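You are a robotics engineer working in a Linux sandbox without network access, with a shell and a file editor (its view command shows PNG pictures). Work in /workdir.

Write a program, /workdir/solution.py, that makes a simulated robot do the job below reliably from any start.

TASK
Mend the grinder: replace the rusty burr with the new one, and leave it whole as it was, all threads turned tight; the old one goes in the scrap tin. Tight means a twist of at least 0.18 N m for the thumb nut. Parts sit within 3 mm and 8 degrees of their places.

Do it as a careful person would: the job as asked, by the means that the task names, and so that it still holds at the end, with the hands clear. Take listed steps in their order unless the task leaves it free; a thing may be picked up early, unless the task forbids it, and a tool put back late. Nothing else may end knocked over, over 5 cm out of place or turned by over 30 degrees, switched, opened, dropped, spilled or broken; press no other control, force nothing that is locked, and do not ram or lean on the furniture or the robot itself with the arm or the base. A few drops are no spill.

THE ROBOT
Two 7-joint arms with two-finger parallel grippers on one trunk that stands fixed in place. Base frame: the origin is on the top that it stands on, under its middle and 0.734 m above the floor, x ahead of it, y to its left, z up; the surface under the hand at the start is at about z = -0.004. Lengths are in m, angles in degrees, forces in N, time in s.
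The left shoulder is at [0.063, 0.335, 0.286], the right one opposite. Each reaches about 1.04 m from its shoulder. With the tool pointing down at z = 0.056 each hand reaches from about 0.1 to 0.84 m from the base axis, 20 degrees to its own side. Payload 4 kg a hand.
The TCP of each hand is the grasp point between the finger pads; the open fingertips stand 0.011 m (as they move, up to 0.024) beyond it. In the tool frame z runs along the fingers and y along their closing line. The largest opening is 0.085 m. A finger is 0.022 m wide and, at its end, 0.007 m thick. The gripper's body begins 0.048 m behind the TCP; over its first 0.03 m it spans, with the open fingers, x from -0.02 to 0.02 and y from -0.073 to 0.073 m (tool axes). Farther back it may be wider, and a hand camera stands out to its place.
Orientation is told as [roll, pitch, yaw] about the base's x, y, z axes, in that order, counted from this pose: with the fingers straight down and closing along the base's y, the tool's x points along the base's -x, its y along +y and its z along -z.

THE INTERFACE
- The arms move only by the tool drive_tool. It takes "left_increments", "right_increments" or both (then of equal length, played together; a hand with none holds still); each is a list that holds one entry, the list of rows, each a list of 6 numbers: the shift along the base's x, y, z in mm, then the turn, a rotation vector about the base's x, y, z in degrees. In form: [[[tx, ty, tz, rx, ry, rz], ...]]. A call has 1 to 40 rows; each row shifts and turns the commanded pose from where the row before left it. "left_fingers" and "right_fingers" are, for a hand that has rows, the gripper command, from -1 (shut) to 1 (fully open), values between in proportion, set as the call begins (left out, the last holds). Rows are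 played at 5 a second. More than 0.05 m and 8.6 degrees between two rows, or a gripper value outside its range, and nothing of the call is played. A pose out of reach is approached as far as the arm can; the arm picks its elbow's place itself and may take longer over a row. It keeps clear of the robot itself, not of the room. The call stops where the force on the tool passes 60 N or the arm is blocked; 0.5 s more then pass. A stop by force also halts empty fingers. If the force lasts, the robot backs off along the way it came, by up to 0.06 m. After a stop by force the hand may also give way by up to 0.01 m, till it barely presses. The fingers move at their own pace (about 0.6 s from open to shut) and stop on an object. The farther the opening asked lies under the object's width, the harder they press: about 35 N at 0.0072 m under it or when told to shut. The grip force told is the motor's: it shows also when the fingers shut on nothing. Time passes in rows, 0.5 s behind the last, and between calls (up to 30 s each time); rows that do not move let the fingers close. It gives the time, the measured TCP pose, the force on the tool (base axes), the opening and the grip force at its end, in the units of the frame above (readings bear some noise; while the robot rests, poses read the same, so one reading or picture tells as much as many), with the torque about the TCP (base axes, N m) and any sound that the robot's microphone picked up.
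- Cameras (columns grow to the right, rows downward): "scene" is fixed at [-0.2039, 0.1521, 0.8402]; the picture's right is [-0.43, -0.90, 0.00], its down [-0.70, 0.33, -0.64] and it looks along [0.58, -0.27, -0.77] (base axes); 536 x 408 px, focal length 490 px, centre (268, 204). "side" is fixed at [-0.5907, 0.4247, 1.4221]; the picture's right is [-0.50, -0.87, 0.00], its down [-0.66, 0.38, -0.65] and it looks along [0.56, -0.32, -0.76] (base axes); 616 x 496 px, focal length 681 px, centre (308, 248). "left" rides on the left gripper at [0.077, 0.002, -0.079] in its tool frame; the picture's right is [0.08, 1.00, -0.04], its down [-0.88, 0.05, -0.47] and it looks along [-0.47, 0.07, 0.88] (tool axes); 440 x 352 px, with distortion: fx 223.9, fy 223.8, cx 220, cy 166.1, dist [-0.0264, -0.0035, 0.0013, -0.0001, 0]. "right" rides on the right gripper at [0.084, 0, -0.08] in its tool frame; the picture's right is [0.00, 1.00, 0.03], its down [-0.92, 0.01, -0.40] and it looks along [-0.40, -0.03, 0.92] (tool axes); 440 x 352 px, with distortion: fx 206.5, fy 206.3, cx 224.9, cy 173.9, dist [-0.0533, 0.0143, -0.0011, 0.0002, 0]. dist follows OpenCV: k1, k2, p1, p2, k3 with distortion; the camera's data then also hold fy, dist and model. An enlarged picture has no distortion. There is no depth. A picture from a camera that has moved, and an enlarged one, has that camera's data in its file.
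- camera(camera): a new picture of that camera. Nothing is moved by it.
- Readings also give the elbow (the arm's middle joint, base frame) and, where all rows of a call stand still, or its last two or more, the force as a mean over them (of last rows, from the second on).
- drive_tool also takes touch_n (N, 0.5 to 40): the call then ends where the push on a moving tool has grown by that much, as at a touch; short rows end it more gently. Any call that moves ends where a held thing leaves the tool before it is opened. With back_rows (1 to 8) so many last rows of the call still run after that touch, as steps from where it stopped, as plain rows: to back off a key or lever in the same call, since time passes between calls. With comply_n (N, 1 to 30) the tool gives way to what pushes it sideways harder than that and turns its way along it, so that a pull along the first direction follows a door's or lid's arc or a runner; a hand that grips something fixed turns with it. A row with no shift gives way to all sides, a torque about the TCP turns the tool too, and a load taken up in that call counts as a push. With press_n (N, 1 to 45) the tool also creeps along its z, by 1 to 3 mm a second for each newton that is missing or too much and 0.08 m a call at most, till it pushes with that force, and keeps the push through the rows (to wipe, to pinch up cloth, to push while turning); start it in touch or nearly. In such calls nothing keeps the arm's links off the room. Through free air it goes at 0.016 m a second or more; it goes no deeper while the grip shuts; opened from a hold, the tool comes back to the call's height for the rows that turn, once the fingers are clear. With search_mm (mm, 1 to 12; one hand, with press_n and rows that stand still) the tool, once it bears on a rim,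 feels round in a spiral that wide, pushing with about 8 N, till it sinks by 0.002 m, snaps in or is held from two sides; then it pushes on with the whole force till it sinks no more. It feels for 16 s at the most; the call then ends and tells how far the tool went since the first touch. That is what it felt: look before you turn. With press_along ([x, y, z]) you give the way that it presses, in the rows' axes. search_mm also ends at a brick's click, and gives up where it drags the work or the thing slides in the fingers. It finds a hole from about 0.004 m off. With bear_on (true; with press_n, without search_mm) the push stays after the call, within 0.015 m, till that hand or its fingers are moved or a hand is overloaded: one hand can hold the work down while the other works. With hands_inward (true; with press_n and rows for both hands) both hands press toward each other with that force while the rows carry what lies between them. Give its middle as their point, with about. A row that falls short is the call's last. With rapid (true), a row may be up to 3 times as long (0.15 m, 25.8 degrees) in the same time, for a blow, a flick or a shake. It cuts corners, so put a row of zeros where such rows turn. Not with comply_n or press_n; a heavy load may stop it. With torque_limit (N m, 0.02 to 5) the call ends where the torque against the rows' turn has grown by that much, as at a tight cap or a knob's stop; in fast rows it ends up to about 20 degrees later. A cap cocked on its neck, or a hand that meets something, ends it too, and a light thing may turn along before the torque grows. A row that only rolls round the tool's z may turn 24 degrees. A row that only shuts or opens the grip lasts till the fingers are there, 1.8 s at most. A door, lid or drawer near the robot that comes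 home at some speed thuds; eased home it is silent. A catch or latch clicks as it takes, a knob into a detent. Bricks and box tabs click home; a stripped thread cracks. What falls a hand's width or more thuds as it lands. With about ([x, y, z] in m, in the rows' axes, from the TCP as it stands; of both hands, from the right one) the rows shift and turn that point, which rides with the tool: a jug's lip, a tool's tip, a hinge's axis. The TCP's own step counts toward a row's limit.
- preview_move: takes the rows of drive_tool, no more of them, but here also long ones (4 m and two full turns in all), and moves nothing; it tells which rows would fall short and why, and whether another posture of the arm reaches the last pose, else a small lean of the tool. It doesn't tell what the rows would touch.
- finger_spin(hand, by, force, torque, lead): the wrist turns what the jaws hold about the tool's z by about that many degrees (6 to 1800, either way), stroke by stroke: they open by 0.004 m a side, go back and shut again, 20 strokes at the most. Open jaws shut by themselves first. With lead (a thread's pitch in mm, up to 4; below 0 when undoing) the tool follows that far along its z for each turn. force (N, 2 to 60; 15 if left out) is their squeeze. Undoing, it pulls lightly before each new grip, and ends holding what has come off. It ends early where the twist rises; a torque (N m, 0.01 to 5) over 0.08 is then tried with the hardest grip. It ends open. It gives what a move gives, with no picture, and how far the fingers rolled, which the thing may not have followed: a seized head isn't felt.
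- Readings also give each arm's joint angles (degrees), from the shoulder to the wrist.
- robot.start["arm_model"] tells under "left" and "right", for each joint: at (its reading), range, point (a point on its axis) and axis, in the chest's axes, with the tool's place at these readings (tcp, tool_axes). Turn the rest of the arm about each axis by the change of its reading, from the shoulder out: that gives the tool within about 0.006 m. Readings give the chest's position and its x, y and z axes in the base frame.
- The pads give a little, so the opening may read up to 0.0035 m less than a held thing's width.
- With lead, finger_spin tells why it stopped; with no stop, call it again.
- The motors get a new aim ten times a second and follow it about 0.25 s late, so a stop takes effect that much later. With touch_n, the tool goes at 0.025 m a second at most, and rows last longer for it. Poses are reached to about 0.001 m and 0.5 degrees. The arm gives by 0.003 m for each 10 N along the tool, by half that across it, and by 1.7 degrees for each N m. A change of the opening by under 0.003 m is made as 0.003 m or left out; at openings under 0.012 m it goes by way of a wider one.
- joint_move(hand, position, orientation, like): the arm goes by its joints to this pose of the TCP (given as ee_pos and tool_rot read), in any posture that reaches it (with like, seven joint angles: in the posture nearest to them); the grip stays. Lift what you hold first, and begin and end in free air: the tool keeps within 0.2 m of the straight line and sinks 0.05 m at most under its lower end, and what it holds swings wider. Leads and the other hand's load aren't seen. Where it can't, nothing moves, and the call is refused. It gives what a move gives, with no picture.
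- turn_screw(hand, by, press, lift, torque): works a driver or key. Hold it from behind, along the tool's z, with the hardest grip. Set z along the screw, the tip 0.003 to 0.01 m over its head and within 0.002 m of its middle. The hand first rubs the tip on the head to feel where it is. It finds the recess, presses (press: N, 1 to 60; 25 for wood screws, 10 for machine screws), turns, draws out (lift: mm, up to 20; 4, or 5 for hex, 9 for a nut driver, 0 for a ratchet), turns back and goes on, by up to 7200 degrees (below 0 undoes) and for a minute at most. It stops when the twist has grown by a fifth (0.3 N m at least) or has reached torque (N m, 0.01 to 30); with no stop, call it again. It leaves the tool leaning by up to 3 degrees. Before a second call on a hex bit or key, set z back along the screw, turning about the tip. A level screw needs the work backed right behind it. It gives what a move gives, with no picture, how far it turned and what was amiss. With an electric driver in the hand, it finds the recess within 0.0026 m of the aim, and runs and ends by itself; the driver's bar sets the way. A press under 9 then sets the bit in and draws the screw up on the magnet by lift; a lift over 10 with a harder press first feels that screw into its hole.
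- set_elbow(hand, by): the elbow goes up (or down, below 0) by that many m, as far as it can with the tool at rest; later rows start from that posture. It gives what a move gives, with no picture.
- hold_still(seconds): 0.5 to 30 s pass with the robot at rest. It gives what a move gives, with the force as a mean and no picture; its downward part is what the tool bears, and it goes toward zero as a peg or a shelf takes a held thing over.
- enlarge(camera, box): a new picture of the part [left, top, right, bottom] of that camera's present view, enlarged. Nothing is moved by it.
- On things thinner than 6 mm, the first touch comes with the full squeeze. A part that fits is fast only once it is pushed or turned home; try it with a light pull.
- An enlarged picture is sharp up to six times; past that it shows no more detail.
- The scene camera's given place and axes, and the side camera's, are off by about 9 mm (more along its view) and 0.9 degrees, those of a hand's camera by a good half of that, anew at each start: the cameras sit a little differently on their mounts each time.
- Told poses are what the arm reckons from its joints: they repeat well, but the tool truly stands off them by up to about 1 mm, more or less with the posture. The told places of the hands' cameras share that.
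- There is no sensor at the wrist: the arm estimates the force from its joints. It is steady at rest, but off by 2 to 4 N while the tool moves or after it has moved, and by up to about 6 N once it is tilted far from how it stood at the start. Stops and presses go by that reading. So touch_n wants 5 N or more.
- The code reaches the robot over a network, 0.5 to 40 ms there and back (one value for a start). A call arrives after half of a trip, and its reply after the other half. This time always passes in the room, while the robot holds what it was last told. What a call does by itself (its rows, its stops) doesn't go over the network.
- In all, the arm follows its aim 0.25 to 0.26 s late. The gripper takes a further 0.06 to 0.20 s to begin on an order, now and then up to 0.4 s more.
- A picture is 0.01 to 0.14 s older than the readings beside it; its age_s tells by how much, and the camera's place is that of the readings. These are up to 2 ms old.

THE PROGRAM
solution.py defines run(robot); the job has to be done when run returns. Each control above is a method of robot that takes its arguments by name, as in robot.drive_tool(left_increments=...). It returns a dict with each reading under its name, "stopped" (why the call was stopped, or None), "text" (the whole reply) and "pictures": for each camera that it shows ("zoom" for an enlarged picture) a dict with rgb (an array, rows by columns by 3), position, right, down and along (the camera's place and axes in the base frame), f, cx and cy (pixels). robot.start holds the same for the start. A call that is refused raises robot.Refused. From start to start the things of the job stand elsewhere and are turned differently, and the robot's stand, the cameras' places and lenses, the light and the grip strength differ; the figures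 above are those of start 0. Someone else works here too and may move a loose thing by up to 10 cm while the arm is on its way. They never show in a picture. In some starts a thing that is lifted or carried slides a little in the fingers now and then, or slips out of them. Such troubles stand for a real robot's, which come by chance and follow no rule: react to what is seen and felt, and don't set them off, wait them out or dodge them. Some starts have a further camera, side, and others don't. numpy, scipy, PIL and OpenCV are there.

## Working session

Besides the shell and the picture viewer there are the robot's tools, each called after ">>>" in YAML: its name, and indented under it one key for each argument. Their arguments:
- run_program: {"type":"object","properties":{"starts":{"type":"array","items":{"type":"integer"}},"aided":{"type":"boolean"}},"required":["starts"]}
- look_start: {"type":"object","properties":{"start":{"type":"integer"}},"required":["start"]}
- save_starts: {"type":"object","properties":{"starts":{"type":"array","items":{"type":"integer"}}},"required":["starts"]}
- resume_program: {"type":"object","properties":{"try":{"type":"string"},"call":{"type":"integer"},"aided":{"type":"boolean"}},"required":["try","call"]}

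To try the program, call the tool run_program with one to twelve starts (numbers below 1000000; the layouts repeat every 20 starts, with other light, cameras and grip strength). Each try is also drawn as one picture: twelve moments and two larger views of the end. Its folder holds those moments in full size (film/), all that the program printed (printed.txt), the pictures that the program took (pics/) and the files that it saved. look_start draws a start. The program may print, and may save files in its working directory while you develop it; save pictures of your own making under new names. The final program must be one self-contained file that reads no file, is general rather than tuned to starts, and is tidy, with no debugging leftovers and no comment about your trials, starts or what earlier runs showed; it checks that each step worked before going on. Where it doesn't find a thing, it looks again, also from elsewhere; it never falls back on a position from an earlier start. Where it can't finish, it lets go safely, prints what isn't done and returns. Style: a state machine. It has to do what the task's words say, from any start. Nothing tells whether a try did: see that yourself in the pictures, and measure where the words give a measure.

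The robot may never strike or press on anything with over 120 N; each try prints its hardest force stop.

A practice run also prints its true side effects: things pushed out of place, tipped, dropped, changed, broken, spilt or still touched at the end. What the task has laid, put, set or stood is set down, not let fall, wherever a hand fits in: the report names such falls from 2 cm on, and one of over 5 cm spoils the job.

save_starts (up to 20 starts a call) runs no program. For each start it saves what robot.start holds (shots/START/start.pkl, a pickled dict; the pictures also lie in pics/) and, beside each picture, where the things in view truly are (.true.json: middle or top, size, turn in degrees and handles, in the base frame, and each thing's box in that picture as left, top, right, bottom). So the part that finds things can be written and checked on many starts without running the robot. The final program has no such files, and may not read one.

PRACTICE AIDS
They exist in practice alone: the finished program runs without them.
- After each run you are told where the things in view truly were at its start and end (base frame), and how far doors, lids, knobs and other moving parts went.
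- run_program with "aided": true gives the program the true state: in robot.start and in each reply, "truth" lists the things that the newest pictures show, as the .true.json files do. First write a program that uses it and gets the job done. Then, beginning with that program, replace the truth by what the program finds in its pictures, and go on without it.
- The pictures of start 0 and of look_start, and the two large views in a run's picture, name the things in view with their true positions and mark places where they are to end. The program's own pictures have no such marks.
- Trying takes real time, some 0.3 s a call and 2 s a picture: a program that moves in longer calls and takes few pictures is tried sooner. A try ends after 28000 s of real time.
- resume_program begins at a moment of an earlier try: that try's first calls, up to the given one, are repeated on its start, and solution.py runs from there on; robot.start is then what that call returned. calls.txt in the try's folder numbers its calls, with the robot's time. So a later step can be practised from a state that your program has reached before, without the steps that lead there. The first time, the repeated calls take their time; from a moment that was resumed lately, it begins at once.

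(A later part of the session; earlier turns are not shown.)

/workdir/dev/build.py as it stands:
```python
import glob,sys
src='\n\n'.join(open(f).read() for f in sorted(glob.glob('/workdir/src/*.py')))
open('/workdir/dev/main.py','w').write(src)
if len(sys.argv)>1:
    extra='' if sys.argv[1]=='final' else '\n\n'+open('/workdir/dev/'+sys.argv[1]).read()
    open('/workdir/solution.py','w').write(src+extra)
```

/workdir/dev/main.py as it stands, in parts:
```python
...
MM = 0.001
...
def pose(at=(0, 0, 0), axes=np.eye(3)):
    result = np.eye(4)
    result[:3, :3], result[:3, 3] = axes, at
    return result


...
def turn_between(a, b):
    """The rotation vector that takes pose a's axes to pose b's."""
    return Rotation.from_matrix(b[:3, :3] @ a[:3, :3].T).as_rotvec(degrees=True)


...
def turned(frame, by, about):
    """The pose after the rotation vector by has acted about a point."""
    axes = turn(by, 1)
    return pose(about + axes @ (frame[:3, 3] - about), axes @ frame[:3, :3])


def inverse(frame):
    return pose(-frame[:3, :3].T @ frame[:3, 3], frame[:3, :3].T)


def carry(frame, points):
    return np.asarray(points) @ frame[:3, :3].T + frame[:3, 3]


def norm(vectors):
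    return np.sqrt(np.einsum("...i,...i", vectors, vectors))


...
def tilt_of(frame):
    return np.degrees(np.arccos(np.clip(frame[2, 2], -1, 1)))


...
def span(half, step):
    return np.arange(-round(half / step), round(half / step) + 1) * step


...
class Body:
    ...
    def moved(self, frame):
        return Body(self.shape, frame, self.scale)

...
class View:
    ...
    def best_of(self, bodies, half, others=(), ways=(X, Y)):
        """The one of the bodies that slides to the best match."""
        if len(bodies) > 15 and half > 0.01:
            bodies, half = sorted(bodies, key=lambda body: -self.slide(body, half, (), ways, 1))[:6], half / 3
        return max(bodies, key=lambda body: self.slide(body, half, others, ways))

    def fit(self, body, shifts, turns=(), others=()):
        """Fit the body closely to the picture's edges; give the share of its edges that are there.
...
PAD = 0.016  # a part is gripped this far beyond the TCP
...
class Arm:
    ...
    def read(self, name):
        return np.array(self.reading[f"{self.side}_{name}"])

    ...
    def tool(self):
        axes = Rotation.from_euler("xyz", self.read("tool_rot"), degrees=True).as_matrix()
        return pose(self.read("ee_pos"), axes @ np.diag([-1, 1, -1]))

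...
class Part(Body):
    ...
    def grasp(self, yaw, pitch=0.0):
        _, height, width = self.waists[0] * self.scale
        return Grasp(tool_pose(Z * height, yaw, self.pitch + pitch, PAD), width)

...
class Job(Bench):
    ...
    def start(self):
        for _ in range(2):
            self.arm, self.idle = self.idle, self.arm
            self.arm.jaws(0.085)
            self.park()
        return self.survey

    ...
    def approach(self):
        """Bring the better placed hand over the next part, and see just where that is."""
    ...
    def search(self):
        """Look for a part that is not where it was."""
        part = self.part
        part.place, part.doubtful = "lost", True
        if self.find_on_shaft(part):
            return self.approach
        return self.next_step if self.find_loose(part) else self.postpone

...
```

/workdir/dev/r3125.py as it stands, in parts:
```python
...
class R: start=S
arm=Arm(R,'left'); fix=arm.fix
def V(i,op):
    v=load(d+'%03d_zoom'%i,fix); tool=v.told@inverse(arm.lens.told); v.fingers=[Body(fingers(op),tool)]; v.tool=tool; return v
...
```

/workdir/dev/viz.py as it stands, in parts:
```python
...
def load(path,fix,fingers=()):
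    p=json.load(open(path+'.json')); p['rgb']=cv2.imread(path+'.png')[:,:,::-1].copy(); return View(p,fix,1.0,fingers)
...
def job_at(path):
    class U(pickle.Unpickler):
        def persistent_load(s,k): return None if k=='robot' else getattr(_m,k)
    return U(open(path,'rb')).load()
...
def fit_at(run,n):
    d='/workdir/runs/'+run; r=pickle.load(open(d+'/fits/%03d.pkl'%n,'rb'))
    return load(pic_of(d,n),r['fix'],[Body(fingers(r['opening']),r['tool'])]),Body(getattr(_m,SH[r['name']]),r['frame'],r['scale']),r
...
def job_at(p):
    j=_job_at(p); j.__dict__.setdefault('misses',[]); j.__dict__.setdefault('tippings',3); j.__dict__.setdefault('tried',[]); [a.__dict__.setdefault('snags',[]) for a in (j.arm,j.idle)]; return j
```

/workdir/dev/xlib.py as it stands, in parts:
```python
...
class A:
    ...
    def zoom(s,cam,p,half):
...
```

```bash
cd /workdir/dev && python - <<'E'
from viz import *
np.set_printoptions(precision=1)
import os
for d in sorted(glob.glob('/workdir/runs/04[0-4]*')):
    fs=sorted(glob.glob(d+'/state/*approach.pkl'))
    if not fs or not os.path.isdir(d+'/pics'): continue
    j=job_at(fs[0]); k=[int(os.path.basename(x)[:3]) for x in sorted(glob.glob(d+'/fits/???.pkl'))]
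    out=[]
    n=int(os.path.basename(fs[0])[:3])
    for q in [x for x in k if x>=n-1][:9:2]:
        try: v,b,r=fit_at(d.split('/')[-1],q)
        except Exception as e: continue
        L=inverse(r['tool'])@v.told
        out.append((q,[round(float(norm(turn_between(L,a.lens.told))),1) for a in (j.arm,j.idle)]))
    if any(o[1][0]>.6 for o in out): print(d[14:],j.arm.side,out)
E
```

```text
044_start2083 left [(76, [0.2, 6.6]), (80, [0.1, 6.5]), (144, [0.1, 6.5]), (156, [0.2, 6.6]), (173, [6.3, 0.2])]
```

```bash
cd /workdir/dev && python - <<'E'
from viz import *
np.set_printoptions(precision=4)
S=pickle.load(open('/workdir/shots/3125/start.pkl','rb'))
print({k:v for k,v in S['pictures']['left'].items() if k!='rgb'})
d='/workdir/runs/048_start3125/pics/'
for i in (15,21,27,28,47,48,59,68,74,79,90,428,443):
    try: j=json.load(open(d+'%03d_zoom.json'%i)); print(i,j['position'],j['right'][2],j['down'][2],j['along'][2])
    except Exception as e: pass
for r in sorted(glob.glob('/workdir/runs/04[5-8]*')):
    z=[json.load(open(r+'/pics/000_%s.json'%s)) for s in ('left','right')]
    f=sorted(glob.glob(r+'/pics/*zoom.json'),key=lambda p:int(p.split('/')[-1].split('_')[0]))
    e=lambda j: np.array([j['right'][2],j['down'][2],j['along'][2]])
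    o=[min(np.degrees(norm(e(json.load(open(f[k])))-e(s))) for s in z) for k in (2,8,12,20,-1)]
    if max(o)>.5: print(r[14:],np.round(o,1))
E
```

```text
{'position': array([0.2967, 0.4458, 0.5112]), 'right': array([-0.1113,  0.9938,  0.0092]), 'down': array([0.8591, 0.0915, 0.5036]), 'along': array([ 0.4995,  0.064 , -0.8639]), 'f': 195.0, 'cx': 233.2, 'cy': 177.9, 'fy': 195.5, 'dist': array([-0.0434,  0.0104,  0.0016, -0.0005,  0.    ]), 'model': 'radial', 'age_s': 0.015}
15 [0.5023, 0.2182, 0.5359] 0.0636 0.0354 -0.9973
21 [0.4988, 0.1986, 0.4981] 0.0047 0.4982 -0.8671
27 [0.2433, 0.0135, 0.5074] 0.0098 0.4999 -0.8661
28 [0.2433, 0.0135, 0.5074] 0.0098 0.4999 -0.8661
47 [0.5058, -0.2254, 0.5378] 0.0449 -0.0026 -0.999
48 [0.5058, -0.2255, 0.5378] 0.0449 -0.0026 -0.999
59 [0.2506, -0.0169, 0.5084] 0.003 0.4658 -0.8849
68 [-0.0014, 0.2294, 0.4044] -0.0002 0.4665 -0.8846
74 [0.1358, 0.1236, 0.3341] 0.0028 0.4688 -0.8833
79 [0.0108, 0.1326, 0.3343] 0.002 0.468 -0.8837
90 [-0.0057, 0.2504, 0.3301] 0.0029 0.4666 -0.8845
428 [0.3013, 0.1022, 0.1529] 0.0017 0.4679 -0.8838
443 [-0.0022, 0.1342, 0.2977] 0.0013 0.4683 -0.8836
045_start1031 [0.5 0.5 0.5 0.2 0.3]
046_start1041 [0.  0.3 0.5 0.2 0. ]
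048_start3125 [ 0.4  0.2  0.4  0.2 10. ]
048_start3131 [0.2 0.2 0.2 0.2 0.6]
```

```bash
cd /workdir/dev && sed -i "s/Arm(R,'left')/Arm(R,'right')/; /^print('-----')/,\$d" r3125.py && python r3125.py
```

```text
0.0001470437751035832 [ 54.72 193.96  77.5 ] 0.998629633988982 [ 5.74 -2.12 -8.59 -4.22  3.7   4.14]
table -0.00738324333759903
0.8803418803418803 [255.01  34.47  -7.31]
408 0 0.84 [ 0.54 -0.35 26.7 ] tilt 0.0 [196.21  53.26  33.2 ]
408 18 0.83 [ 1.26 -0.24 25.92] tilt 0.0 [196.64  52.67  33.99]
417 0 0.76 [ 0.61 -0.33 26.54] tilt 0.0 [253.99  32.79  37.69]
417 18 0.77 [ 1.31 -0.24 25.79] tilt 0.0 [253.29  32.71  38.45]
433 0 0.76 [ 0.81 -0.29 26.79] tilt 0.0 [254.99  35.52  33.78]
433 18 0.65 [ 2.18 -0.17 25.62] tilt 2.3 [255.79  36.65  34.95]
443 0 0.67 [ 0.55 -0.28 27.05] tilt 0.0 [ 54.5  193.58 192.64]
443 18 0.72 [ 2.62 -0.19 25.09] tilt 2.8 [ 53.11 192.03 194.6 ]
tool 450 [ 54.59 194.45 202.48] nut foot [ 54.57 194.37 175.19] seat 168.87488706145626 top 180.65871674252625
```

View /tmp/m.png

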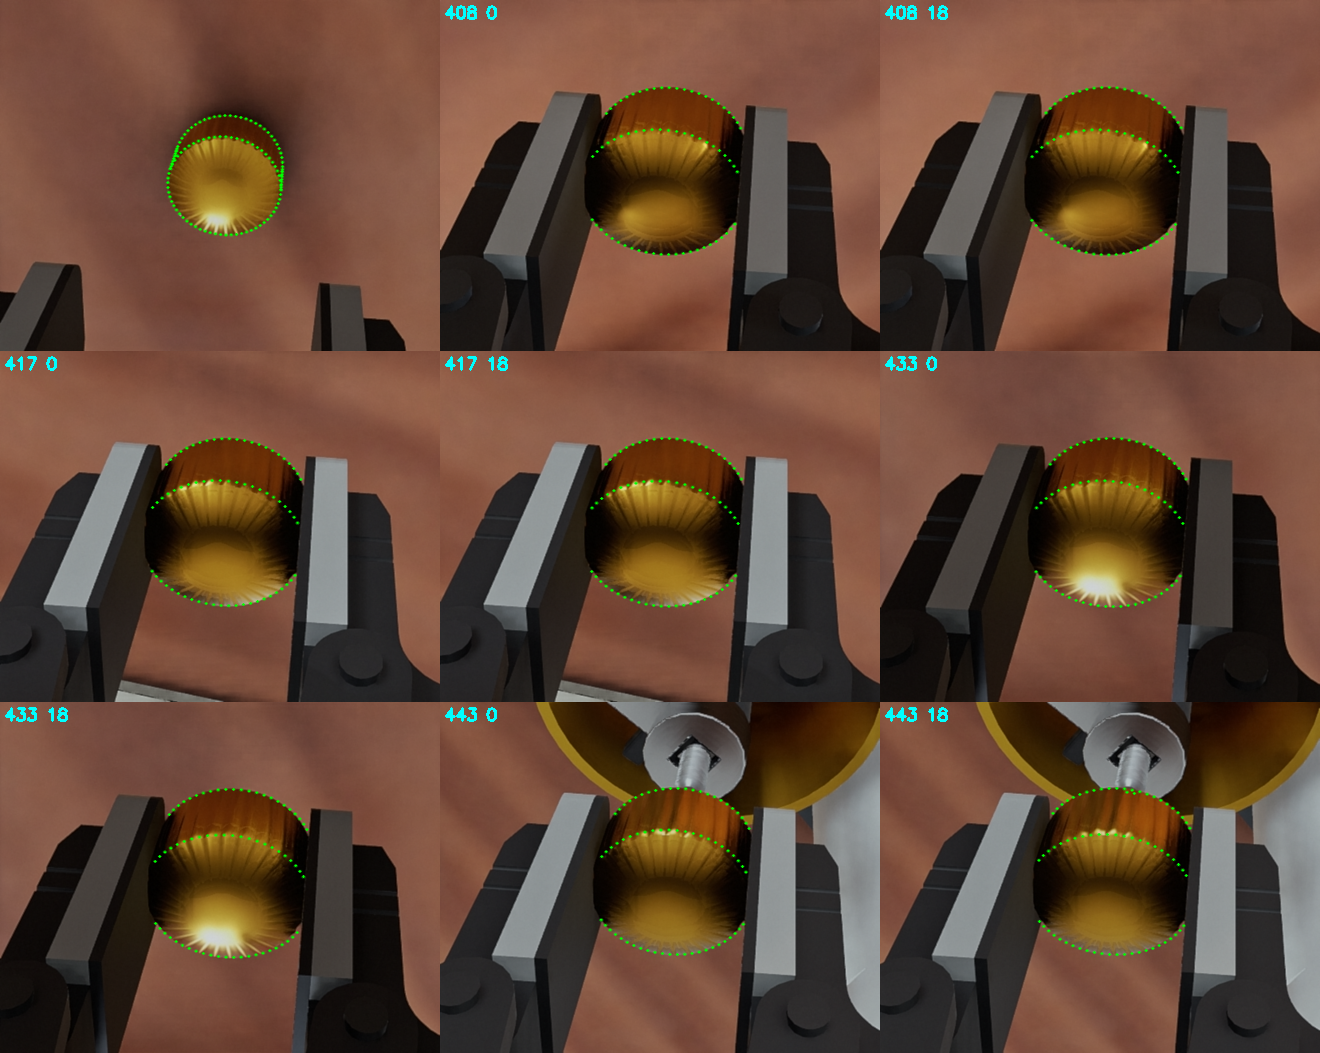

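```bash
cd /workdir && sed -n '120,200p' dev/hooks.py; cat dev/mode.txt; python dev/build.py hooks.py; grep -n -A14 "STATE start_thread" runs/044_start2086/log.txt | head -24 | cut -c1-260;  grep -B7 "STATE start_thread" runs/044_start2086/log.txt | head -8 | cut -c1-220
```

```text
_next=Job.next_step
def _next2(self):
    s=_next(self)
    if 'again' in _MODE and len(self.steps)==7 and not self.missing and norm(self.nut.at[:2])<.11: _MODE.remove('again'); self.steps.insert(0,(self.nut,'table'))
    return None if 'end%d'%len(self.steps) in _MODE and not self.missing else s
Job.next_step=_next2
def run(robot):
    r=_Robot(robot); t0=_time.time(); res='/workdir/dev/resume.txt'
    if 'arm_model' not in robot.start or robot.start.get('time',1)>0.5:
        path=open(res).read().strip()
        class U(_pickle.Unpickler):
            def persistent_load(s,k): return r if k=='robot' else globals()[k]
        job=U(open(path,'rb')).load(); n,name=_os.path.basename(path)[:-4].split('_',1); _N[0]=int(n); job.start=getattr(job,name); job.known[0]=Limb(STAND,pose()); job.visited=[]; job.setbacks=job.effort=0
    else: job=Job(r)
    _JOB[0]=job
    if 'start' in job.__dict__:
        first=job.__dict__.pop('start'); Job.start=lambda self:first
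    import builtins; globals()["print"]=lambda *a,**k: builtins.print(*a,**k) if k or a[0]!="Setback:" else None
    job.run(); _log('END real %.0f'%(_time.time()-t0))
none
993:716  1252 STATE start_thread thumb nut left cpu 165
994-717  1258    . drive l 27  [208.2 -27.1 207.3] [-0.2, -3.3, 21.1] F [1.4, 0.8, 2.9] Mz 0.09 w 24.8 44.1 q [ 40  21 -39 105  19  59  70] 
995-718  1259    . drive l 1 {'left_fingers': -0.07} [208.2 -27.  207.2] [-0.2, -3.3, 20.9] F [1.7, 1.3, -0.3] Mz 0.13 w 39.6 0.1 q [ 40  21 -39 105  19  59  70] ['heard: thud']
996-718  1259 HEARD ['heard: thud']
997-719  1261    . drive l 4  [211.6 -25.4 203.6] [0.0, -0.2, 13.3] F [0.4, 0.0, -0.2] Mz -0.02 w 39.6 0.0 q [ 35  22 -42 105  18  58  81] 
998-719  1261 STATE screw_on thumb nut left cpu 165
999-720  1264    . drive l 9  [211.4 -25.2 204.2] [0.0, 0.2, -146.3] F [0.3, 2.7, -0.1] Mz 0.07 w 39.6 0.0 q [120  41  88 108 -42  75 -53] 
1000-721  1264 fit sight thumb nut 0.22 [215.  -22.7 173.9] yaw 0.0 tilt 0.0 ERR [249.  225.3 180. ] yaw -129 tilt(true) 180 nutyaw 129.0
1001-721  1264 TROUBLE screw_on Trouble('the thumb nut is not on the shaft') [('screw_on', 1861)]
1002-721  1264 STATE recover thumb nut left cpu 165
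1003-722  1265    . drive l 2  [211.5 -25.1 204. ] [0.0, 0.2, -146.6] F [0.4, 2.3, 1.2] Mz 0.11 w 39.6 0.0 q [120  41  87 108 -42  74 -53] 
1004-723  1266    . drive l 1 {'left_fingers': -0.07} [211.5 -25.1 204. ] [0.0, 0.2, -146.6] F [0.4, 2.3, 1.1] Mz 0.11 w 39.6 0.1 q [120  41  87 108 -42  74 -53] 
1005-724  1267    . drive l 6  [212.  -25.2 269.9] [-0.1, 0.2, -146.6] F [1.2, 1.2, 0.0] Mz -0.21 w 39.6 0.0 q [123  36  93 100 -36  83 -57] 
1006-724  1267 STATE approach thumb nut left cpu 165
1007-725  1268    . drive l 1 {'left_fingers': -0.07} [212.  -25.2 269.9] [0.0, 0.2, -146.6] F [1.2, 1.3, 0.0] Mz -0.21 w 39.6 0.1 q [123  36  93 100 -36  83 -57] 
711  1246 fit sight brass hopper 0.86 [212.9 -25.3  78.5] yaw -56.4 tilt 0.0 ERR [-0.1 -0.3  0.1] yaw 1 tilt(true) 0
712  1248    . drive l 4  [212.3 -23.9 231.9] [-0.2, -0.6, -146.8] F [1.7, -0.6, 0.4] Mz 0.21 w 24.8 44.1 q [ 68  15   3 103  -1  61 -97] 
713  1249    . drive l 3  [212.1 -24.2 219.3] [-0.2, -0.6, -146.8] F [1.1, 1.7, -0.2] Mz 0.13 w 24.8 44.2 q [ 68  15   2 105  -1  59 -97] 
714  1249 fit sight_in_hand thumb nut 0.67 [211.9 -25.  191.3] yaw 33.3 tilt 0.2 ERR [-0.  -1.  -1.5] yaw 174 tilt(true) 1 nutyaw -141.0
714  1249 fit sight_in_hand thumb nut 0.79 [210.9 -25.5 188.6] yaw 33.3 tilt 2.8 ERR [-1.5 -1.8 -4.2] yaw 174 tilt(true) 1 nutyaw -141.0
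715  1250    . drive l 4  [214.6 -22.6 214.7] [-0.1, -3.4, -146.3] F [1.0, 1.6, -0.1] Mz 0.2 w 24.8 43.8 q [ 65  15   2 106  -4  57 -94] 
716  1252    . drive l 9 {'touch_n': 6} [214.6 -23.  207.3] [-0.1, -3.4, -146.3] F [0.9, 1.6, 1.1] Mz 0.19 w 24.8 43.9 q [ 65  16   2 106  -5  56 -93] ["stopped in row 5 (left hand): the force on the tool changed by as m
716  1252 STATE start_thread thumb nut left cpu 165
```

>>> run_program:
  starts: [3125,3117]
  aided: true

```text
start 3125: the program ran to its end; ended at 800 s after 535 calls; force stops 0; side effects: none; picture: runs/050_start3125/film.png
truly, at the start (base frame, m): grinder base middle [0.055, 0.193, 0.088], turned -77.0 degrees; burr middle [0.162, 0.274, 0.013], turned -90.0 degrees; brass hopper middle [0.055, 0.193, 0.118], turned -77.0 degrees; grinder crank middle [0.064, 0.154, 0.173], turned -77.0 degrees; thumb nut middle [0.055, 0.193, 0.179], turned -77.0 degrees; rusty burr middle [0.055, 0.193, 0.097], turned -77.0 degrees; scrap top [0.147, -0.106, -0.002], turned -108.0 degrees; grinder leaflet middle [0.458, 0.008, 0.126], turned -87.0 degrees
truly, at the end (base frame, m): grinder base middle [0.055, 0.193, 0.088], turned -77.0 degrees; burr middle [0.055, 0.193, 0.097], turned -45.0 degrees; brass hopper middle [0.054, 0.193, 0.118], turned -78.0 degrees; grinder crank middle [0.063, 0.154, 0.173], turned -79.0 degrees; thumb nut middle [0.055, 0.193, 0.179], turned 83.0 degrees
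The thumb nut took a twist of 0.36 N m.
The grinder is mended.

start 3117: the program ran to its end; ended at 839 s after 462 calls; force stops 0; side effects: none; picture: runs/050_start3117/film.png
truly, at the start (base frame, m): grinder base middle [0.21, -0.077, 0.093], turned -97.0 degrees; burr middle [0.207, 0.181, 0.016], turned -76.0 degrees; brass hopper middle [0.21, -0.077, 0.125], turned -97.0 degrees; grinder crank middle [0.205, -0.119, 0.18], turned -97.0 degrees; thumb nut middle [0.21, -0.077, 0.189], turned -22.0 degrees; rusty burr middle [0.21, -0.077, 0.104], turned -97.0 degrees; scrap top [0.205, -0.25, 0.001], turned -78.0 degrees; grinder leaflet middle [0.427, 0.031, 0.129], turned -99.0 degrees
truly, at the end (base frame, m): grinder base middle [0.21, -0.077, 0.093], turned -97.0 degrees; burr middle [0.21, -0.077, 0.104], turned -92.0 degrees; brass hopper middle [0.209, -0.077, 0.125], turned -98.0 degrees; grinder crank middle [0.203, -0.118, 0.182], turned -99.0 degrees; thumb nut middle [0.21, -0.077, 0.187], turned -86.0 degrees; rusty burr middle [0.205, -0.25, 0.021], turned -125.0 degrees; scrap top [0.205, -0.25, 0.001], turned -78.0 degrees
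The thumb nut took a twist of 0.48 N m.
The grinder is mended.
```

```bash
cd /workdir && grep -B5 -A12 "STATE start_thread" runs/050_start3125/log.txt | cut -c1-170; cat > dev/thread.py <<'E'
import glob,re,numpy as np
np.set_printoptions(precision=1,suppress=True,linewidth=200)
num=lambda s: np.array(s.replace(',',' ').split(),float)
for d in sorted(glob.glob('/workdir/runs/0*_start*')):
    try: L=open(d+'/log.txt').read().split('\n')
    except: continue
    for i,l in enumerate(L):
        if 'STATE start_thread' in l:
            try:
                h=[x for x in L[:i] if 'fit sight brass' in x][-1]; m=re.findall(r'\[(.*?)\]',h); hop=num(m[0])-num(m[1])
                s=float(re.findall(r'CAL.* s (\S+)','\n'.join(L))[0]); seat=hop+[0,0,91.5*s]
                a=re.findall(r'\[(.*?)\]',L[i-1]); b=re.findall(r'\[(.*?)\]',L[i+1]); rows=L[i+1].split()[5]
                n=[x for x in L[i:i+12] if 'fit sight thumb' in x][0]; m=re.findall(r'\[(.*?)\]',n)
                print(d[14:].replace('start',''),rows,'F',num(b[2]),'dz %.1f'%(num(b[0])-num(a[0]))[2],'nut-seat',num(m[0])-num(m[1])-seat,'tilt',re.search(r'true\) (\d+)',n)[1],'tool-seat',num(b[0])-seat-[0,0,16+11.3*s])
            except Exception as e: print(d[14:],'?')
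E
python dev/thread.py | tail -70
```

```text
363   592    . drive r 3  [ 55.3 193.9 220. ] [-0.1, -0.3, 50.6] F [-2.7, 0.5, 0.7] Mz 0.12 w 24.8 42.1 q [ 81  34 -15  77   9  70 133] 
364   592 fit sight_in_hand thumb nut 0.71 [ 55.7 194.  192.6] yaw -159.5 tilt 0.2 ERR [ 0.7  1.  -0.2] yaw -7 tilt(true) 0 nutyaw -153.0
364   592 fit sight_in_hand thumb nut 0.73 [ 55.8 194.1 192.4] yaw -159.5 tilt 0.2 ERR [ 0.8  1.1 -0.4] yaw -7 tilt(true) 0 nutyaw -153.0
365   594    . drive r 4  [ 54.4 194.1 212.4] [-0.1, -0.3, 50.6] F [-1.6, 0.8, 0.2] Mz 0.14 w 24.8 41.7 q [ 81  34 -15  77   9  68 132] 
366   595    . drive r 9 {'touch_n': 6} [ 54.7 194.  201.5] [0.0, -0.3, 50.6] F [-0.8, 0.4, 1.6] Mz 0.16 w 24.8 41.9 q [ 82  34 -14  79   8  66 133] ["stopped in row 6 (r
366   595 STATE start_thread thumb nut right cpu 38
367   599    . drive r 14  [ 54.8 193.5 201.2] [0.0, -0.3, -37.3] F [-0.1, -2.9, 4.7] Mz 0.11 w 24.8 41.3 q [94 34  6 79 -3 67 55] 
368   600    . drive r 1 {'right_fingers': -0.07} [ 54.7 193.5 201.2] [0.0, -0.2, -37.2] F [-0.3, 0.1, 2.0] Mz 0.09 w 39.5 0.1 q [94 33  6 79 -3 67 55] 
369   601    . drive r 3  [ 54.9 194.5 201. ] [0.0, -0.2, -39.1] F [-0.3, -1.2, 1.6] Mz 0.05 w 39.5 0.0 q [94 34  6 79 -3 67 53] 
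369   601 STATE screw_on thumb nut right cpu 38
370   603    . drive r 4  [ 55.5 194.7 201.6] [0.0, 0.2, 50.6] F [-0.4, 0.0, -0.1] Mz 0.01 w 39.5 0.0 q [ 59  48 -63  77  43  79 108] 
371   603 fit sight thumb nut 0.84 [ 54.4 192.8 175.4] yaw 0.0 tilt 0.0 ERR [-0.6 -1.2  1.6] yaw -119 tilt(true) 0 nutyaw 119.0
372   604    . drive r 3  [ 54.9 193.  202.6] [-0.1, 0.3, 50.5] F [-0.3, 0.2, 0.1] Mz 0.04 w 39.5 0.0 q [ 59  48 -63  77  42  79 108] 
373   606    . drive r 1 {'right_fingers': -0.52} [ 54.5 193.4 202.7] [0.0, 0.3, 50.5] F [-0.8, 0.9, 0.1] Mz 0.07 w 24.8 19.9 q [ 59  48 -63  77  42  79 108] 
374   607    . drive r 4  [ 54.2 194.1 202.4] [0.1, 0.5, -39.8] F [-0.6, 3.4, 0.1] Mz 0.18 w 24.5 18.8 q [94 33  6 79 -4 66 53] 
375   608    . drive r 1 {'right_fingers': -0.07} [ 54.9 193.2 202.4] [-0.1, -0.2, -39.4] F [-1.0, 0.4, 0.7] Mz 0.12 w 39.5 0.1 q [94 33  6 79 -3 67 53] 
376   610    . drive r 4  [ 54.9 193.6 202.6] [0.1, 0.1, 50.6] F [-0.7, 1.9, 0.6] Mz 0.14 w 39.5 0.0 q [ 59  48 -63  77  42  78 108] 
377   610 fit sight thumb nut 0.84 [ 54.2 193.  175.1] yaw 0.0 tilt 0.0 ERR [-0.8 -1.   1.3] yaw -34 tilt(true) 0 nutyaw 34.0
022_10 27 F [2.3 3.4 2.3] dz -0.5 nut-seat [ 0.  -1.   5.3] tilt 0 tool-seat [-0.2 -0.8  4.6]
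022_9 27 F [-1.3  4.4  3.4] dz -0.2 nut-seat [0.  0.  6.4] tilt 0 tool-seat [-0.7 -3.9  7.3]
022_9 27 F [-4.4  3.   2.8] dz -0.4 nut-seat [0.  0.  5.4] tilt 0 tool-seat [0.7 0.1 7.7]
025_16 27 F [ 0.  -1.9  1.2] dz -0.5 nut-seat [ 0. -1.  5.] tilt 0 tool-seat [0.9 0.  5.6]
025_17 27 F [1.5 2.8 0.6] dz -0.5 nut-seat [0.  0.  5.3] tilt 0 tool-seat [-0.5 -0.7  4.7]
025_18 9 F [-0.7 -0.1  3.6] dz -0.1 nut-seat [ 0.  -1.   4.8] tilt 0 tool-seat [ 0.8 -0.8  5.5]
025_19 27 F [ 0.2 -2.   1.9] dz -0.7 nut-seat [0.  0.  5.4] tilt 0 tool-seat [-0.4  0.3  5. ]
025_25 9 F [ 0.6 -0.4  2.6] dz -0.1 nut-seat [0.  0.  4.2] tilt 0 tool-seat [-0.6  0.   2.7]
025_26 28 F [-0.3 -2.2  2. ] dz -0.6 nut-seat [0.  0.  5.5] tilt 0 tool-seat [-0.2  0.   3.6]
025_28 27 F [ 2.9 -2.   0.1] dz -0.5 nut-seat [0.  0.  4.3] tilt 0 tool-seat [1.2 0.9 3. ]
025_31 27 F [ 2.5 -1.2  2.1] dz -0.5 nut-seat [0.  1.  5.6] tilt 0 tool-seat [0.1 0.5 5. ]
027_40 27 F [ 4.5 -2.1  0.4] dz -0.5 nut-seat [0.  0.  5.2] tilt 0 tool-seat [0.3 0.1 4.7]
027_41 28 F [ 4.4 -0.9 -0.3] dz -0.7 nut-seat [0. 0. 5.] tilt 0 tool-seat [-0.6  0.4  4.7]
027_43 27 F [-3.3 -3.2  1.3] dz -0.4 nut-seat [0.  0.  5.5] tilt 0 tool-seat [0.4 0.5 4.7]
027_44 27 F [ 0.4 -4.3 -0.6] dz -0.5 nut-seat [0.  1.  4.3] tilt 0 tool-seat [-0.4  1.   5.1]
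027_45 14 F [-2.4  3.2  4.6] dz -0.2 nut-seat [0.  0.  5.1] tilt 0 tool-seat [-0.1 -0.4  6.5]
027_47 27 F [-3.1 -0.9  0.7] dz -0.8 nut-seat [-1.   0.   5.6] tilt 0 tool-seat [-0.7  0.3  3.3]
027_49 28 F [1.7 0.3 0.7] dz -0.5 nut-seat [0.  0.  5.2] tilt 0 tool-seat [-0.2 -0.8  5.3]
027_50 27 F [3.3 6.1 0.2] dz -0.6 nut-seat [ 0.  -1.   5.7] tilt 0 tool-seat [ 0.  -1.3  6. ]
028_54 27 F [0.  0.5 0.2] dz -0.4 nut-seat [ -9.  -18.  -56.5] tilt 64 tool-seat [-3.  -9.6  7.6]
028_55 27 F [-1.2 -2.   0.1] dz -0.6 nut-seat [0.  0.  6.1] tilt 0 tool-seat [-0.3  0.1  7.1]
034_1000 27 F [ 1.3  0.9 -1.7] dz -0.6 nut-seat [0.  0.  5.6] tilt 0 tool-seat [0.4 0.3 5.1]
034_1001 27 F [-4.4 -0.9  0.1] dz -0.8 nut-seat [0.  0.  5.1] tilt 0 tool-seat [-0.3 -0.4  4.6]
034_1002 27 F [2.1 0.8 2.3] dz -0.6 nut-seat [0.  0.  7.2] tilt 0 tool-seat [-0.1  0.2  5.7]
034_1003 27 F [-2.9  0.3  0.8] dz -0.3 nut-seat [0.  0.  5.8] tilt 0 tool-seat [ 0.  -0.8  7.5]
034_110 27 F [ 0.  -1.7  1.3] dz -0.7 nut-seat [0.  0.  5.5] tilt 0 tool-seat [ 0.2 -0.2  6.1]
034_112 27 F [ 0.9  0.4 -0.3] dz -0.4 nut-seat [ 0. -1.  4.] tilt 0 tool-seat [-0.5 -0.8  4.3]
034_113 27 F [-0.8  3.3  0.1] dz -0.5 nut-seat [0.  0.  4.9] tilt 0 tool-seat [-0.8  0.6  3.1]
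034_114 27 F [-0.1 -2.9 -0.1] dz -0.7 nut-seat [-1.   0.   4.9] tilt 0 tool-seat [-0.9 -0.7  2.7]
034_118 14 F [0.8 0.4 4.6] dz -0.1 nut-seat [0.  1.  4.9] tilt 0 tool-seat [0.6 0.3 5.5]
034_119 27 F [ 4.4 -2.   2.3] dz -0.5 nut-seat [0.  0.  5.3] tilt 0 tool-seat [-0.7 -0.5  5. ]
037_115 28 F [4.5 0.9 1.2] dz -0.5 nut-seat [0.  0.  6.1] tilt 0 tool-seat [0.1 0.4 7.4]
037_116 27 F [-1.1 -1.3  2.8] dz -0.4 nut-seat [ 0.  -1.   4.7] tilt 0 tool-seat [-1.1  1.1  3.6]
037_2001 27 F [4.  1.2 1.6] dz -0.5 nut-seat [1. 0. 5.] tilt 0 tool-seat [ 0.1 -0.1  4. ]
037_2003 27 F [0.8 0.9 1.8] dz -0.5 nut-seat [0.  1.  5.5] tilt 0 tool-seat [0.5 1.1 5. ]
037_2006 28 F [4.5 0.6 0.5] dz -0.6 nut-seat [0.  0.  5.5] tilt 0 tool-seat [-0.5  0.7  3.4]
037_2008 27 F [ 0.9 -3.8 -0.8] dz -0.7 nut-seat [0.  0.  4.5] tilt 0 tool-seat [0.1 0.4 3.2]
037_2010 27 F [-2.5 -2.  -0.8] dz -0.6 nut-seat [0.  0.  5.7] tilt 0 tool-seat [-0.1  0.3  4.8]
037_2012 27 F [-4.3  2.1  1.9] dz -0.5 nut-seat [ 0.  -1.   4.1] tilt 0 tool-seat [ 0.5 -0.8  2.7]
037_2013 28 F [ 3.8 -3.1  1.3] dz -0.6 nut-seat [0.  0.  5.1] tilt 0 tool-seat [ 0.1 -0.5  2.5]
037_2014 27 F [ 3.7  1.4 -0.2] dz -0.7 nut-seat [0.  0.  4.7] tilt 0 tool-seat [-0.5 -0.5  3.9]
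037_2017 27 F [-0.9  4.8  0.3] dz -0.5 nut-seat [0. 0. 6.] tilt 0 tool-seat [-1.8  0.6  6. ]
037_2019 27 F [-0.8 -5.4  0.5] dz -0.5 nut-seat [0.  0.  5.2] tilt 0 tool-seat [-0.8  0.3  4.3]
040_2040 27 F [-0.8  1.5  0.9] dz -0.3 nut-seat [1.  0.  5.8] tilt 0 tool-seat [0.5 0.2 5. ]
040_2041 27 F [-4.7  1.1  2.1] dz -0.6 nut-seat [-1.   0.   5.5] tilt 0 tool-seat [-1.5 -0.4  9.9]
040_2044 27 F [ 0.8  2.9 -0.6] dz -0.5 nut-seat [0.  0.  4.4] tilt 0 tool-seat [0.1 0.5 5.4]
040_2047 27 F [ 5.4 -4.1 -1.4] dz -0.5 nut-seat [0.  0.  5.9] tilt 0 tool-seat [-0.1  0.6  6.6]
040_2052 27 F [ 3.  -0.8  1.2] dz -0.6 nut-seat [1.  0.  4.4] tilt 0 tool-seat [1.  0.6 3.8]
040_2059 27 F [-3.8  0.5  2.5] dz -0.9 nut-seat [0.  0.  5.1] tilt 0 tool-seat [ 0.2 -0.4  2.1]
044_2082 27 F [0.7 3.9 2.1] dz -0.7 nut-seat [-1.   0.   7.2] tilt 0 tool-seat [-0.5 -1.1  6.4]
044_2085 14 F [1.5 1.4 1.9] dz -0.2 nut-seat [0.  0.  4.4] tilt 0 tool-seat [ 0.2 -0.3  4.4]
044_2086 27 F [1.4 0.8 2.9] dz 0.0 nut-seat [-247. -223. -175.] tilt 180 tool-seat [-4.8 -2.1 11.3]
044_2088 28 F [ 2.4 -6.2  2.8] dz -0.4 nut-seat [-1.   0.   4.6] tilt 0 tool-seat [-1.4  0.1  3.6]
044_2089 27 F [4.3 0.2 0.8] dz -0.6 nut-seat [0.  0.  4.7] tilt 0 tool-seat [-0.8  0.1  3.2]
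044_2091 27 F [0.5 1.4 0.4] dz -0.7 nut-seat [0.  0.  5.3] tilt 0 tool-seat [-0.8  0.9  2.2]
044_2093 27 F [-0.1 -6.2  2.3] dz -0.6 nut-seat [0.  1.  5.5] tilt 0 tool-seat [1.1 0.7 4.9]
044_2094 27 F [3.5 3.7 2.9] dz -0.9 nut-seat [0.  0.  4.6] tilt 0 tool-seat [-0.6  1.1  2.9]
044_2096 27 F [-4.5 -3.8  1.4] dz -0.8 nut-seat [0. 0. 5.] tilt 0 tool-seat [1.9 0.5 4.4]
044_2098 14 F [-1.1  0.1  3.7] dz -0.4 nut-seat [0.  1.  4.5] tilt 0 tool-seat [0.8 0.2 3.5]
050_3117 27 F [2.6 0.9 1.8] dz -0.4 nut-seat [0.  0.  5.5] tilt 0 tool-seat [-0.2 -0.1  4.9]
050_3125 14 F [-0.1 -2.9  4.7] dz -0.3 nut-seat [1.  1.  4.5] tilt 0 tool-seat [0.8 0.5 4.6]
```

```bash
cd /workdir; ls runs | grep -v "_start[0-9]*$"; ls runs | cut -c1-3 | uniq -c | tr '\n' ' '; cat dev/resume.txt; ls -la --time-style=full-iso dev/resume.txt; ls dev/*.md *.md notes* 2>/dev/null; sed -n '395,404p' runs/048_start3125/calls.txt; ls runs/048_start3125/film
```

```text
      1 002       1 003       1 004       1 005       1 006       1 007       1 008       1 009       1 010       1 011       1 012       1 013       1 014       1 015      10 016       1 017       1 018       4 019       1 020       8 021       4 022       4 023       1 024       8 025       4 026      10 027      10 028      10 029       8 030       8 031      10 032      10 033      12 034      12 036      12 037       8 038      12 039       8 040       8 041       6 042       6 043      12 044      12 045      12 046      12 047      12 048       2 050 /workdir/runs/023_start12/state/490_mount.pkl
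-rw-r--r-- 1 agent agent 46 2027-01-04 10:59:42.715549787 +0000 dev/resume.txt
395 628.1 s drive_tool
396 628.1 s enlarge
397 629.7 s drive_tool
398 631.3 s drive_tool
399 634.6 s drive_tool
400 635.8 s drive_tool
401 637.1 s drive_tool
402 638.8 s drive_tool
403 638.9 s enlarge
404 639.9 s drive_tool
00_0s.png
01_58s.png
02_142s.png
03_221s.png
04_426s.png
05_653s.png
06_900s.png
07_1107s.png
08_1518s.png
09_1868s.png
10_2422s.png
11_2666s.png
```

```bash
cd /workdir/runs/048_start3125 && python - <<'E'
import cv2,glob,numpy as np
f=sorted(glob.glob('pics/*zoom.png'),key=lambda p:int(p.split('/')[-1].split('_')[0])); k=f.index('pics/457_zoom.png')
ims=[]
for p in ['film/05_653s.png']+f[k+1:k+12]:
    im=cv2.resize(cv2.imread(p),(400,320)); cv2.putText(im,p[5:12],(4,20),0,.7,(255,255,0),2); ims.append(im)
cv2.imwrite('/tmp/m.png',np.vstack([np.hstack(ims[k:k+4]) for k in (0,4,8)]))
E
```

```text
(no output)
```

View /tmp/m.png

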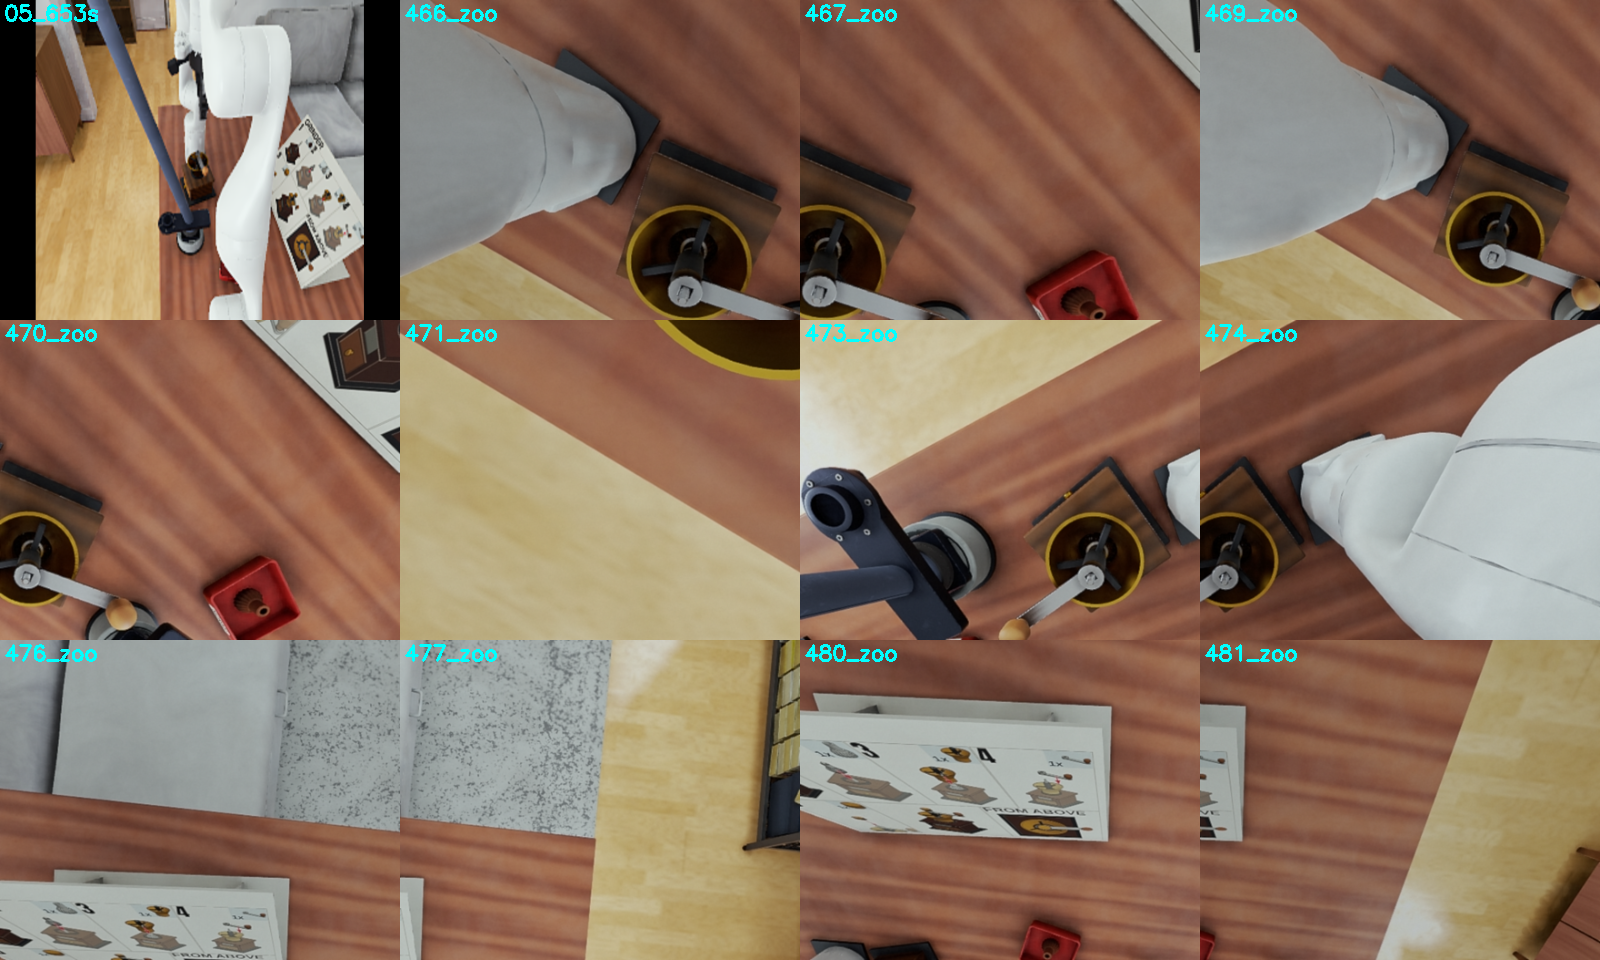

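```bash
cd /workdir/dev && sed -n '1,/^g=nut/p' r3125.py > r2.py && cat >> r2.py <<'E'
rng=np.random.default_rng(0); f0=fix.copy()
for t in range(24):
    fix[:]=f0+rng.normal(size=6)*[1e-4,1e-4,2e-4,3e-4,3e-4,3e-4]
    g=nut.grasp(rng.integers(24)*15).tool@pose(rng.normal(size=3)*.0004); o=''
    for i in (433,443):
        v=V(i,.0248); tool=v.tool; held=tool@inverse(g); (ahead,across,along),pads=tool[:3,:3].T,carry(tool,Z*PAD); F=[]
        for lean,half,tr in ((0,1.5*MM,1),(18,.008,.78)):
            trials=[nut.moved(turned(held,across*a,pads)) for a in span(lean,3)]
            seen=v.best_of(trials,half,(),(0.4*ahead,Z))
            share=v.fit(seen,.5*MM*np.array([ahead,.5*across,along]),[.15*ahead,50*nut.radius*across]); F.append((tr*share,seen))
            if i==443: o+=' | %.2f %s t%.1f'%(share,(inverse(tool)@seen.frame)[:3,3]*1000,tilt_of(seen.frame))
        g=inverse(max(F,key=lambda e:e[0])[1].frame)@tool
    print(o)
E
python r2.py; sed -n '363,372p' ../runs/050_start3125/calls.txt
```

```text
0.0001470437751035832 [ 54.72 193.96  77.5 ] 0.998629633988982 [ 5.74 -2.12 -8.59 -4.22  3.7   4.14]
table -0.00738324333759903
0.8803418803418803 [255.01  34.47  -7.31]
 | 0.58 [ 0.17 -0.63 27.5 ] t0.0 | 0.58 [ 0.17 -0.63 27.5 ] t0.0
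 | 0.58 [ 1.23 -0.57 26.11] t0.0 | 0.60 [ 0.13 -0.62 26.92] t2.6
 | 0.65 [ 0.5  -0.39 27.22] t0.0 | 0.65 [ 0.5  -0.39 27.22] t0.0
 | 0.59 [ 0.13 -0.71 27.57] t0.0 | 0.59 [ 0.13 -0.71 27.57] t0.0
 | 0.62 [ 0.04 -0.61 27.11] t0.0 | 0.72 [-0.74 -0.86 30.46] t5.4
 | 0.56 [ 0.16 -0.43 27.36] t0.0 | 0.56 [ 0.16 -0.43 27.36] t0.0
 | 0.64 [ 1.02 -0.36 26.64] t0.0 | 0.63 [ 0.01 -0.46 27.37] t2.6
 | 0.66 [ 0.46 -0.69 26.79] t0.0 | 0.66 [ 0.46 -0.69 26.79] t0.0
 | 0.63 [ 0.95 -0.56 26.32] t0.0 | 0.63 [ 0.95 -0.56 26.32] t0.0
 | 0.57 [ 0.12 -0.54 27.11] t0.0 | 0.57 [ 0.12 -0.54 27.11] t0.0
 | 0.65 [ 0.84 -0.32 26.75] t0.0 | 0.65 [ 0.84 -0.32 26.75] t0.0
 | 0.59 [-0.   -0.87 27.77] t0.0 | 0.72 [ 0.64 -1.03 30.16] t8.1
 | 0.66 [ 0.6  -0.55 27.18] t0.0 | 0.66 [ 0.6  -0.55 27.18] t0.0
 | 0.65 [ 0.75 -0.59 26.85] t0.0 | 0.65 [ 0.75 -0.59 26.85] t0.0
 | 0.63 [ 0.23 -0.53 27.38] t0.0 | 0.63 [ 0.23 -0.53 27.38] t0.0
 | 0.63 [ 0.48 -0.62 27.17] t0.0 | 0.63 [ 0.58 -0.63 27.05] t0.0
 | 0.61 [ 1.17 -0.68 26.52] t0.0 | 0.61 [ 1.17 -0.68 26.52] t0.0
 | 0.59 [ 0.28 -0.73 27.44] t0.0 | 0.61 [ 0.03 -0.76 27.71] t0.0
 | 0.61 [ 0.6  -0.52 26.81] t0.0 | 0.61 [ 0.6  -0.52 26.81] t0.0
 | 0.65 [ 0.49 -0.76 27.02] t0.0 | 0.62 [ 0.91 -0.72 26.58] t0.0
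 | 0.62 [ 0.68 -0.73 27.15] t0.0 | 0.62 [ 0.68 -0.73 27.15] t0.0
 | 0.62 [ 5.07  0.14 24.38] t11.4 | 0.62 [ 4.22  0.2  24.01] t5.3
 | 0.63 [ 0.12 -0.41 27.73] t0.0 | 0.63 [ 0.12 -0.41 27.73] t0.0
 | 0.66 [-0.25 -0.56 28.31] t0.0 | 0.61 [-0.2  -0.38 27.35] t2.8
363 592.0 s drive_tool
364 592.0 s enlarge
365 593.6 s drive_tool
366 595.4 s drive_tool
367 598.7 s drive_tool
368 600.3 s drive_tool
369 601.4 s drive_tool
370 603.2 s drive_tool
371 603.3 s enlarge
372 604.5 s drive_tool
```

```bash
cd /workdir && ls && diff -rq src src_v8; cat dev/build.py; wc -l solution_047.py src/*
```

```text
dev
pics
runs
shots
solution.py
solution_033.py
solution_039.py
solution_045.py
solution_047.py
src
src_v1
src_v2
src_v3
src_v4
src_v5
src_v6
src_v7
src_v8
start0
tools
import glob,sys
src='\n\n'.join(open(f).read() for f in sorted(glob.glob('/workdir/src/*.py')))
open('/workdir/dev/main.py','w').write(src)
if len(sys.argv)>1:
    extra='' if sys.argv[1]=='final' else '\n\n'+open('/workdir/dev/'+sys.argv[1]).read()
    open('/workdir/solution.py','w').write(src+extra)
  1957 solution_047.py
    91 src/00_head.py
   111 src/10_shapes.py
   275 src/20_vision.py
   130 src/25_find.py
   308 src/30_arm.py
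   136 src/40_parts.py
   491 src/50_job.py
   401 src/60_states.py
  3900 total
```

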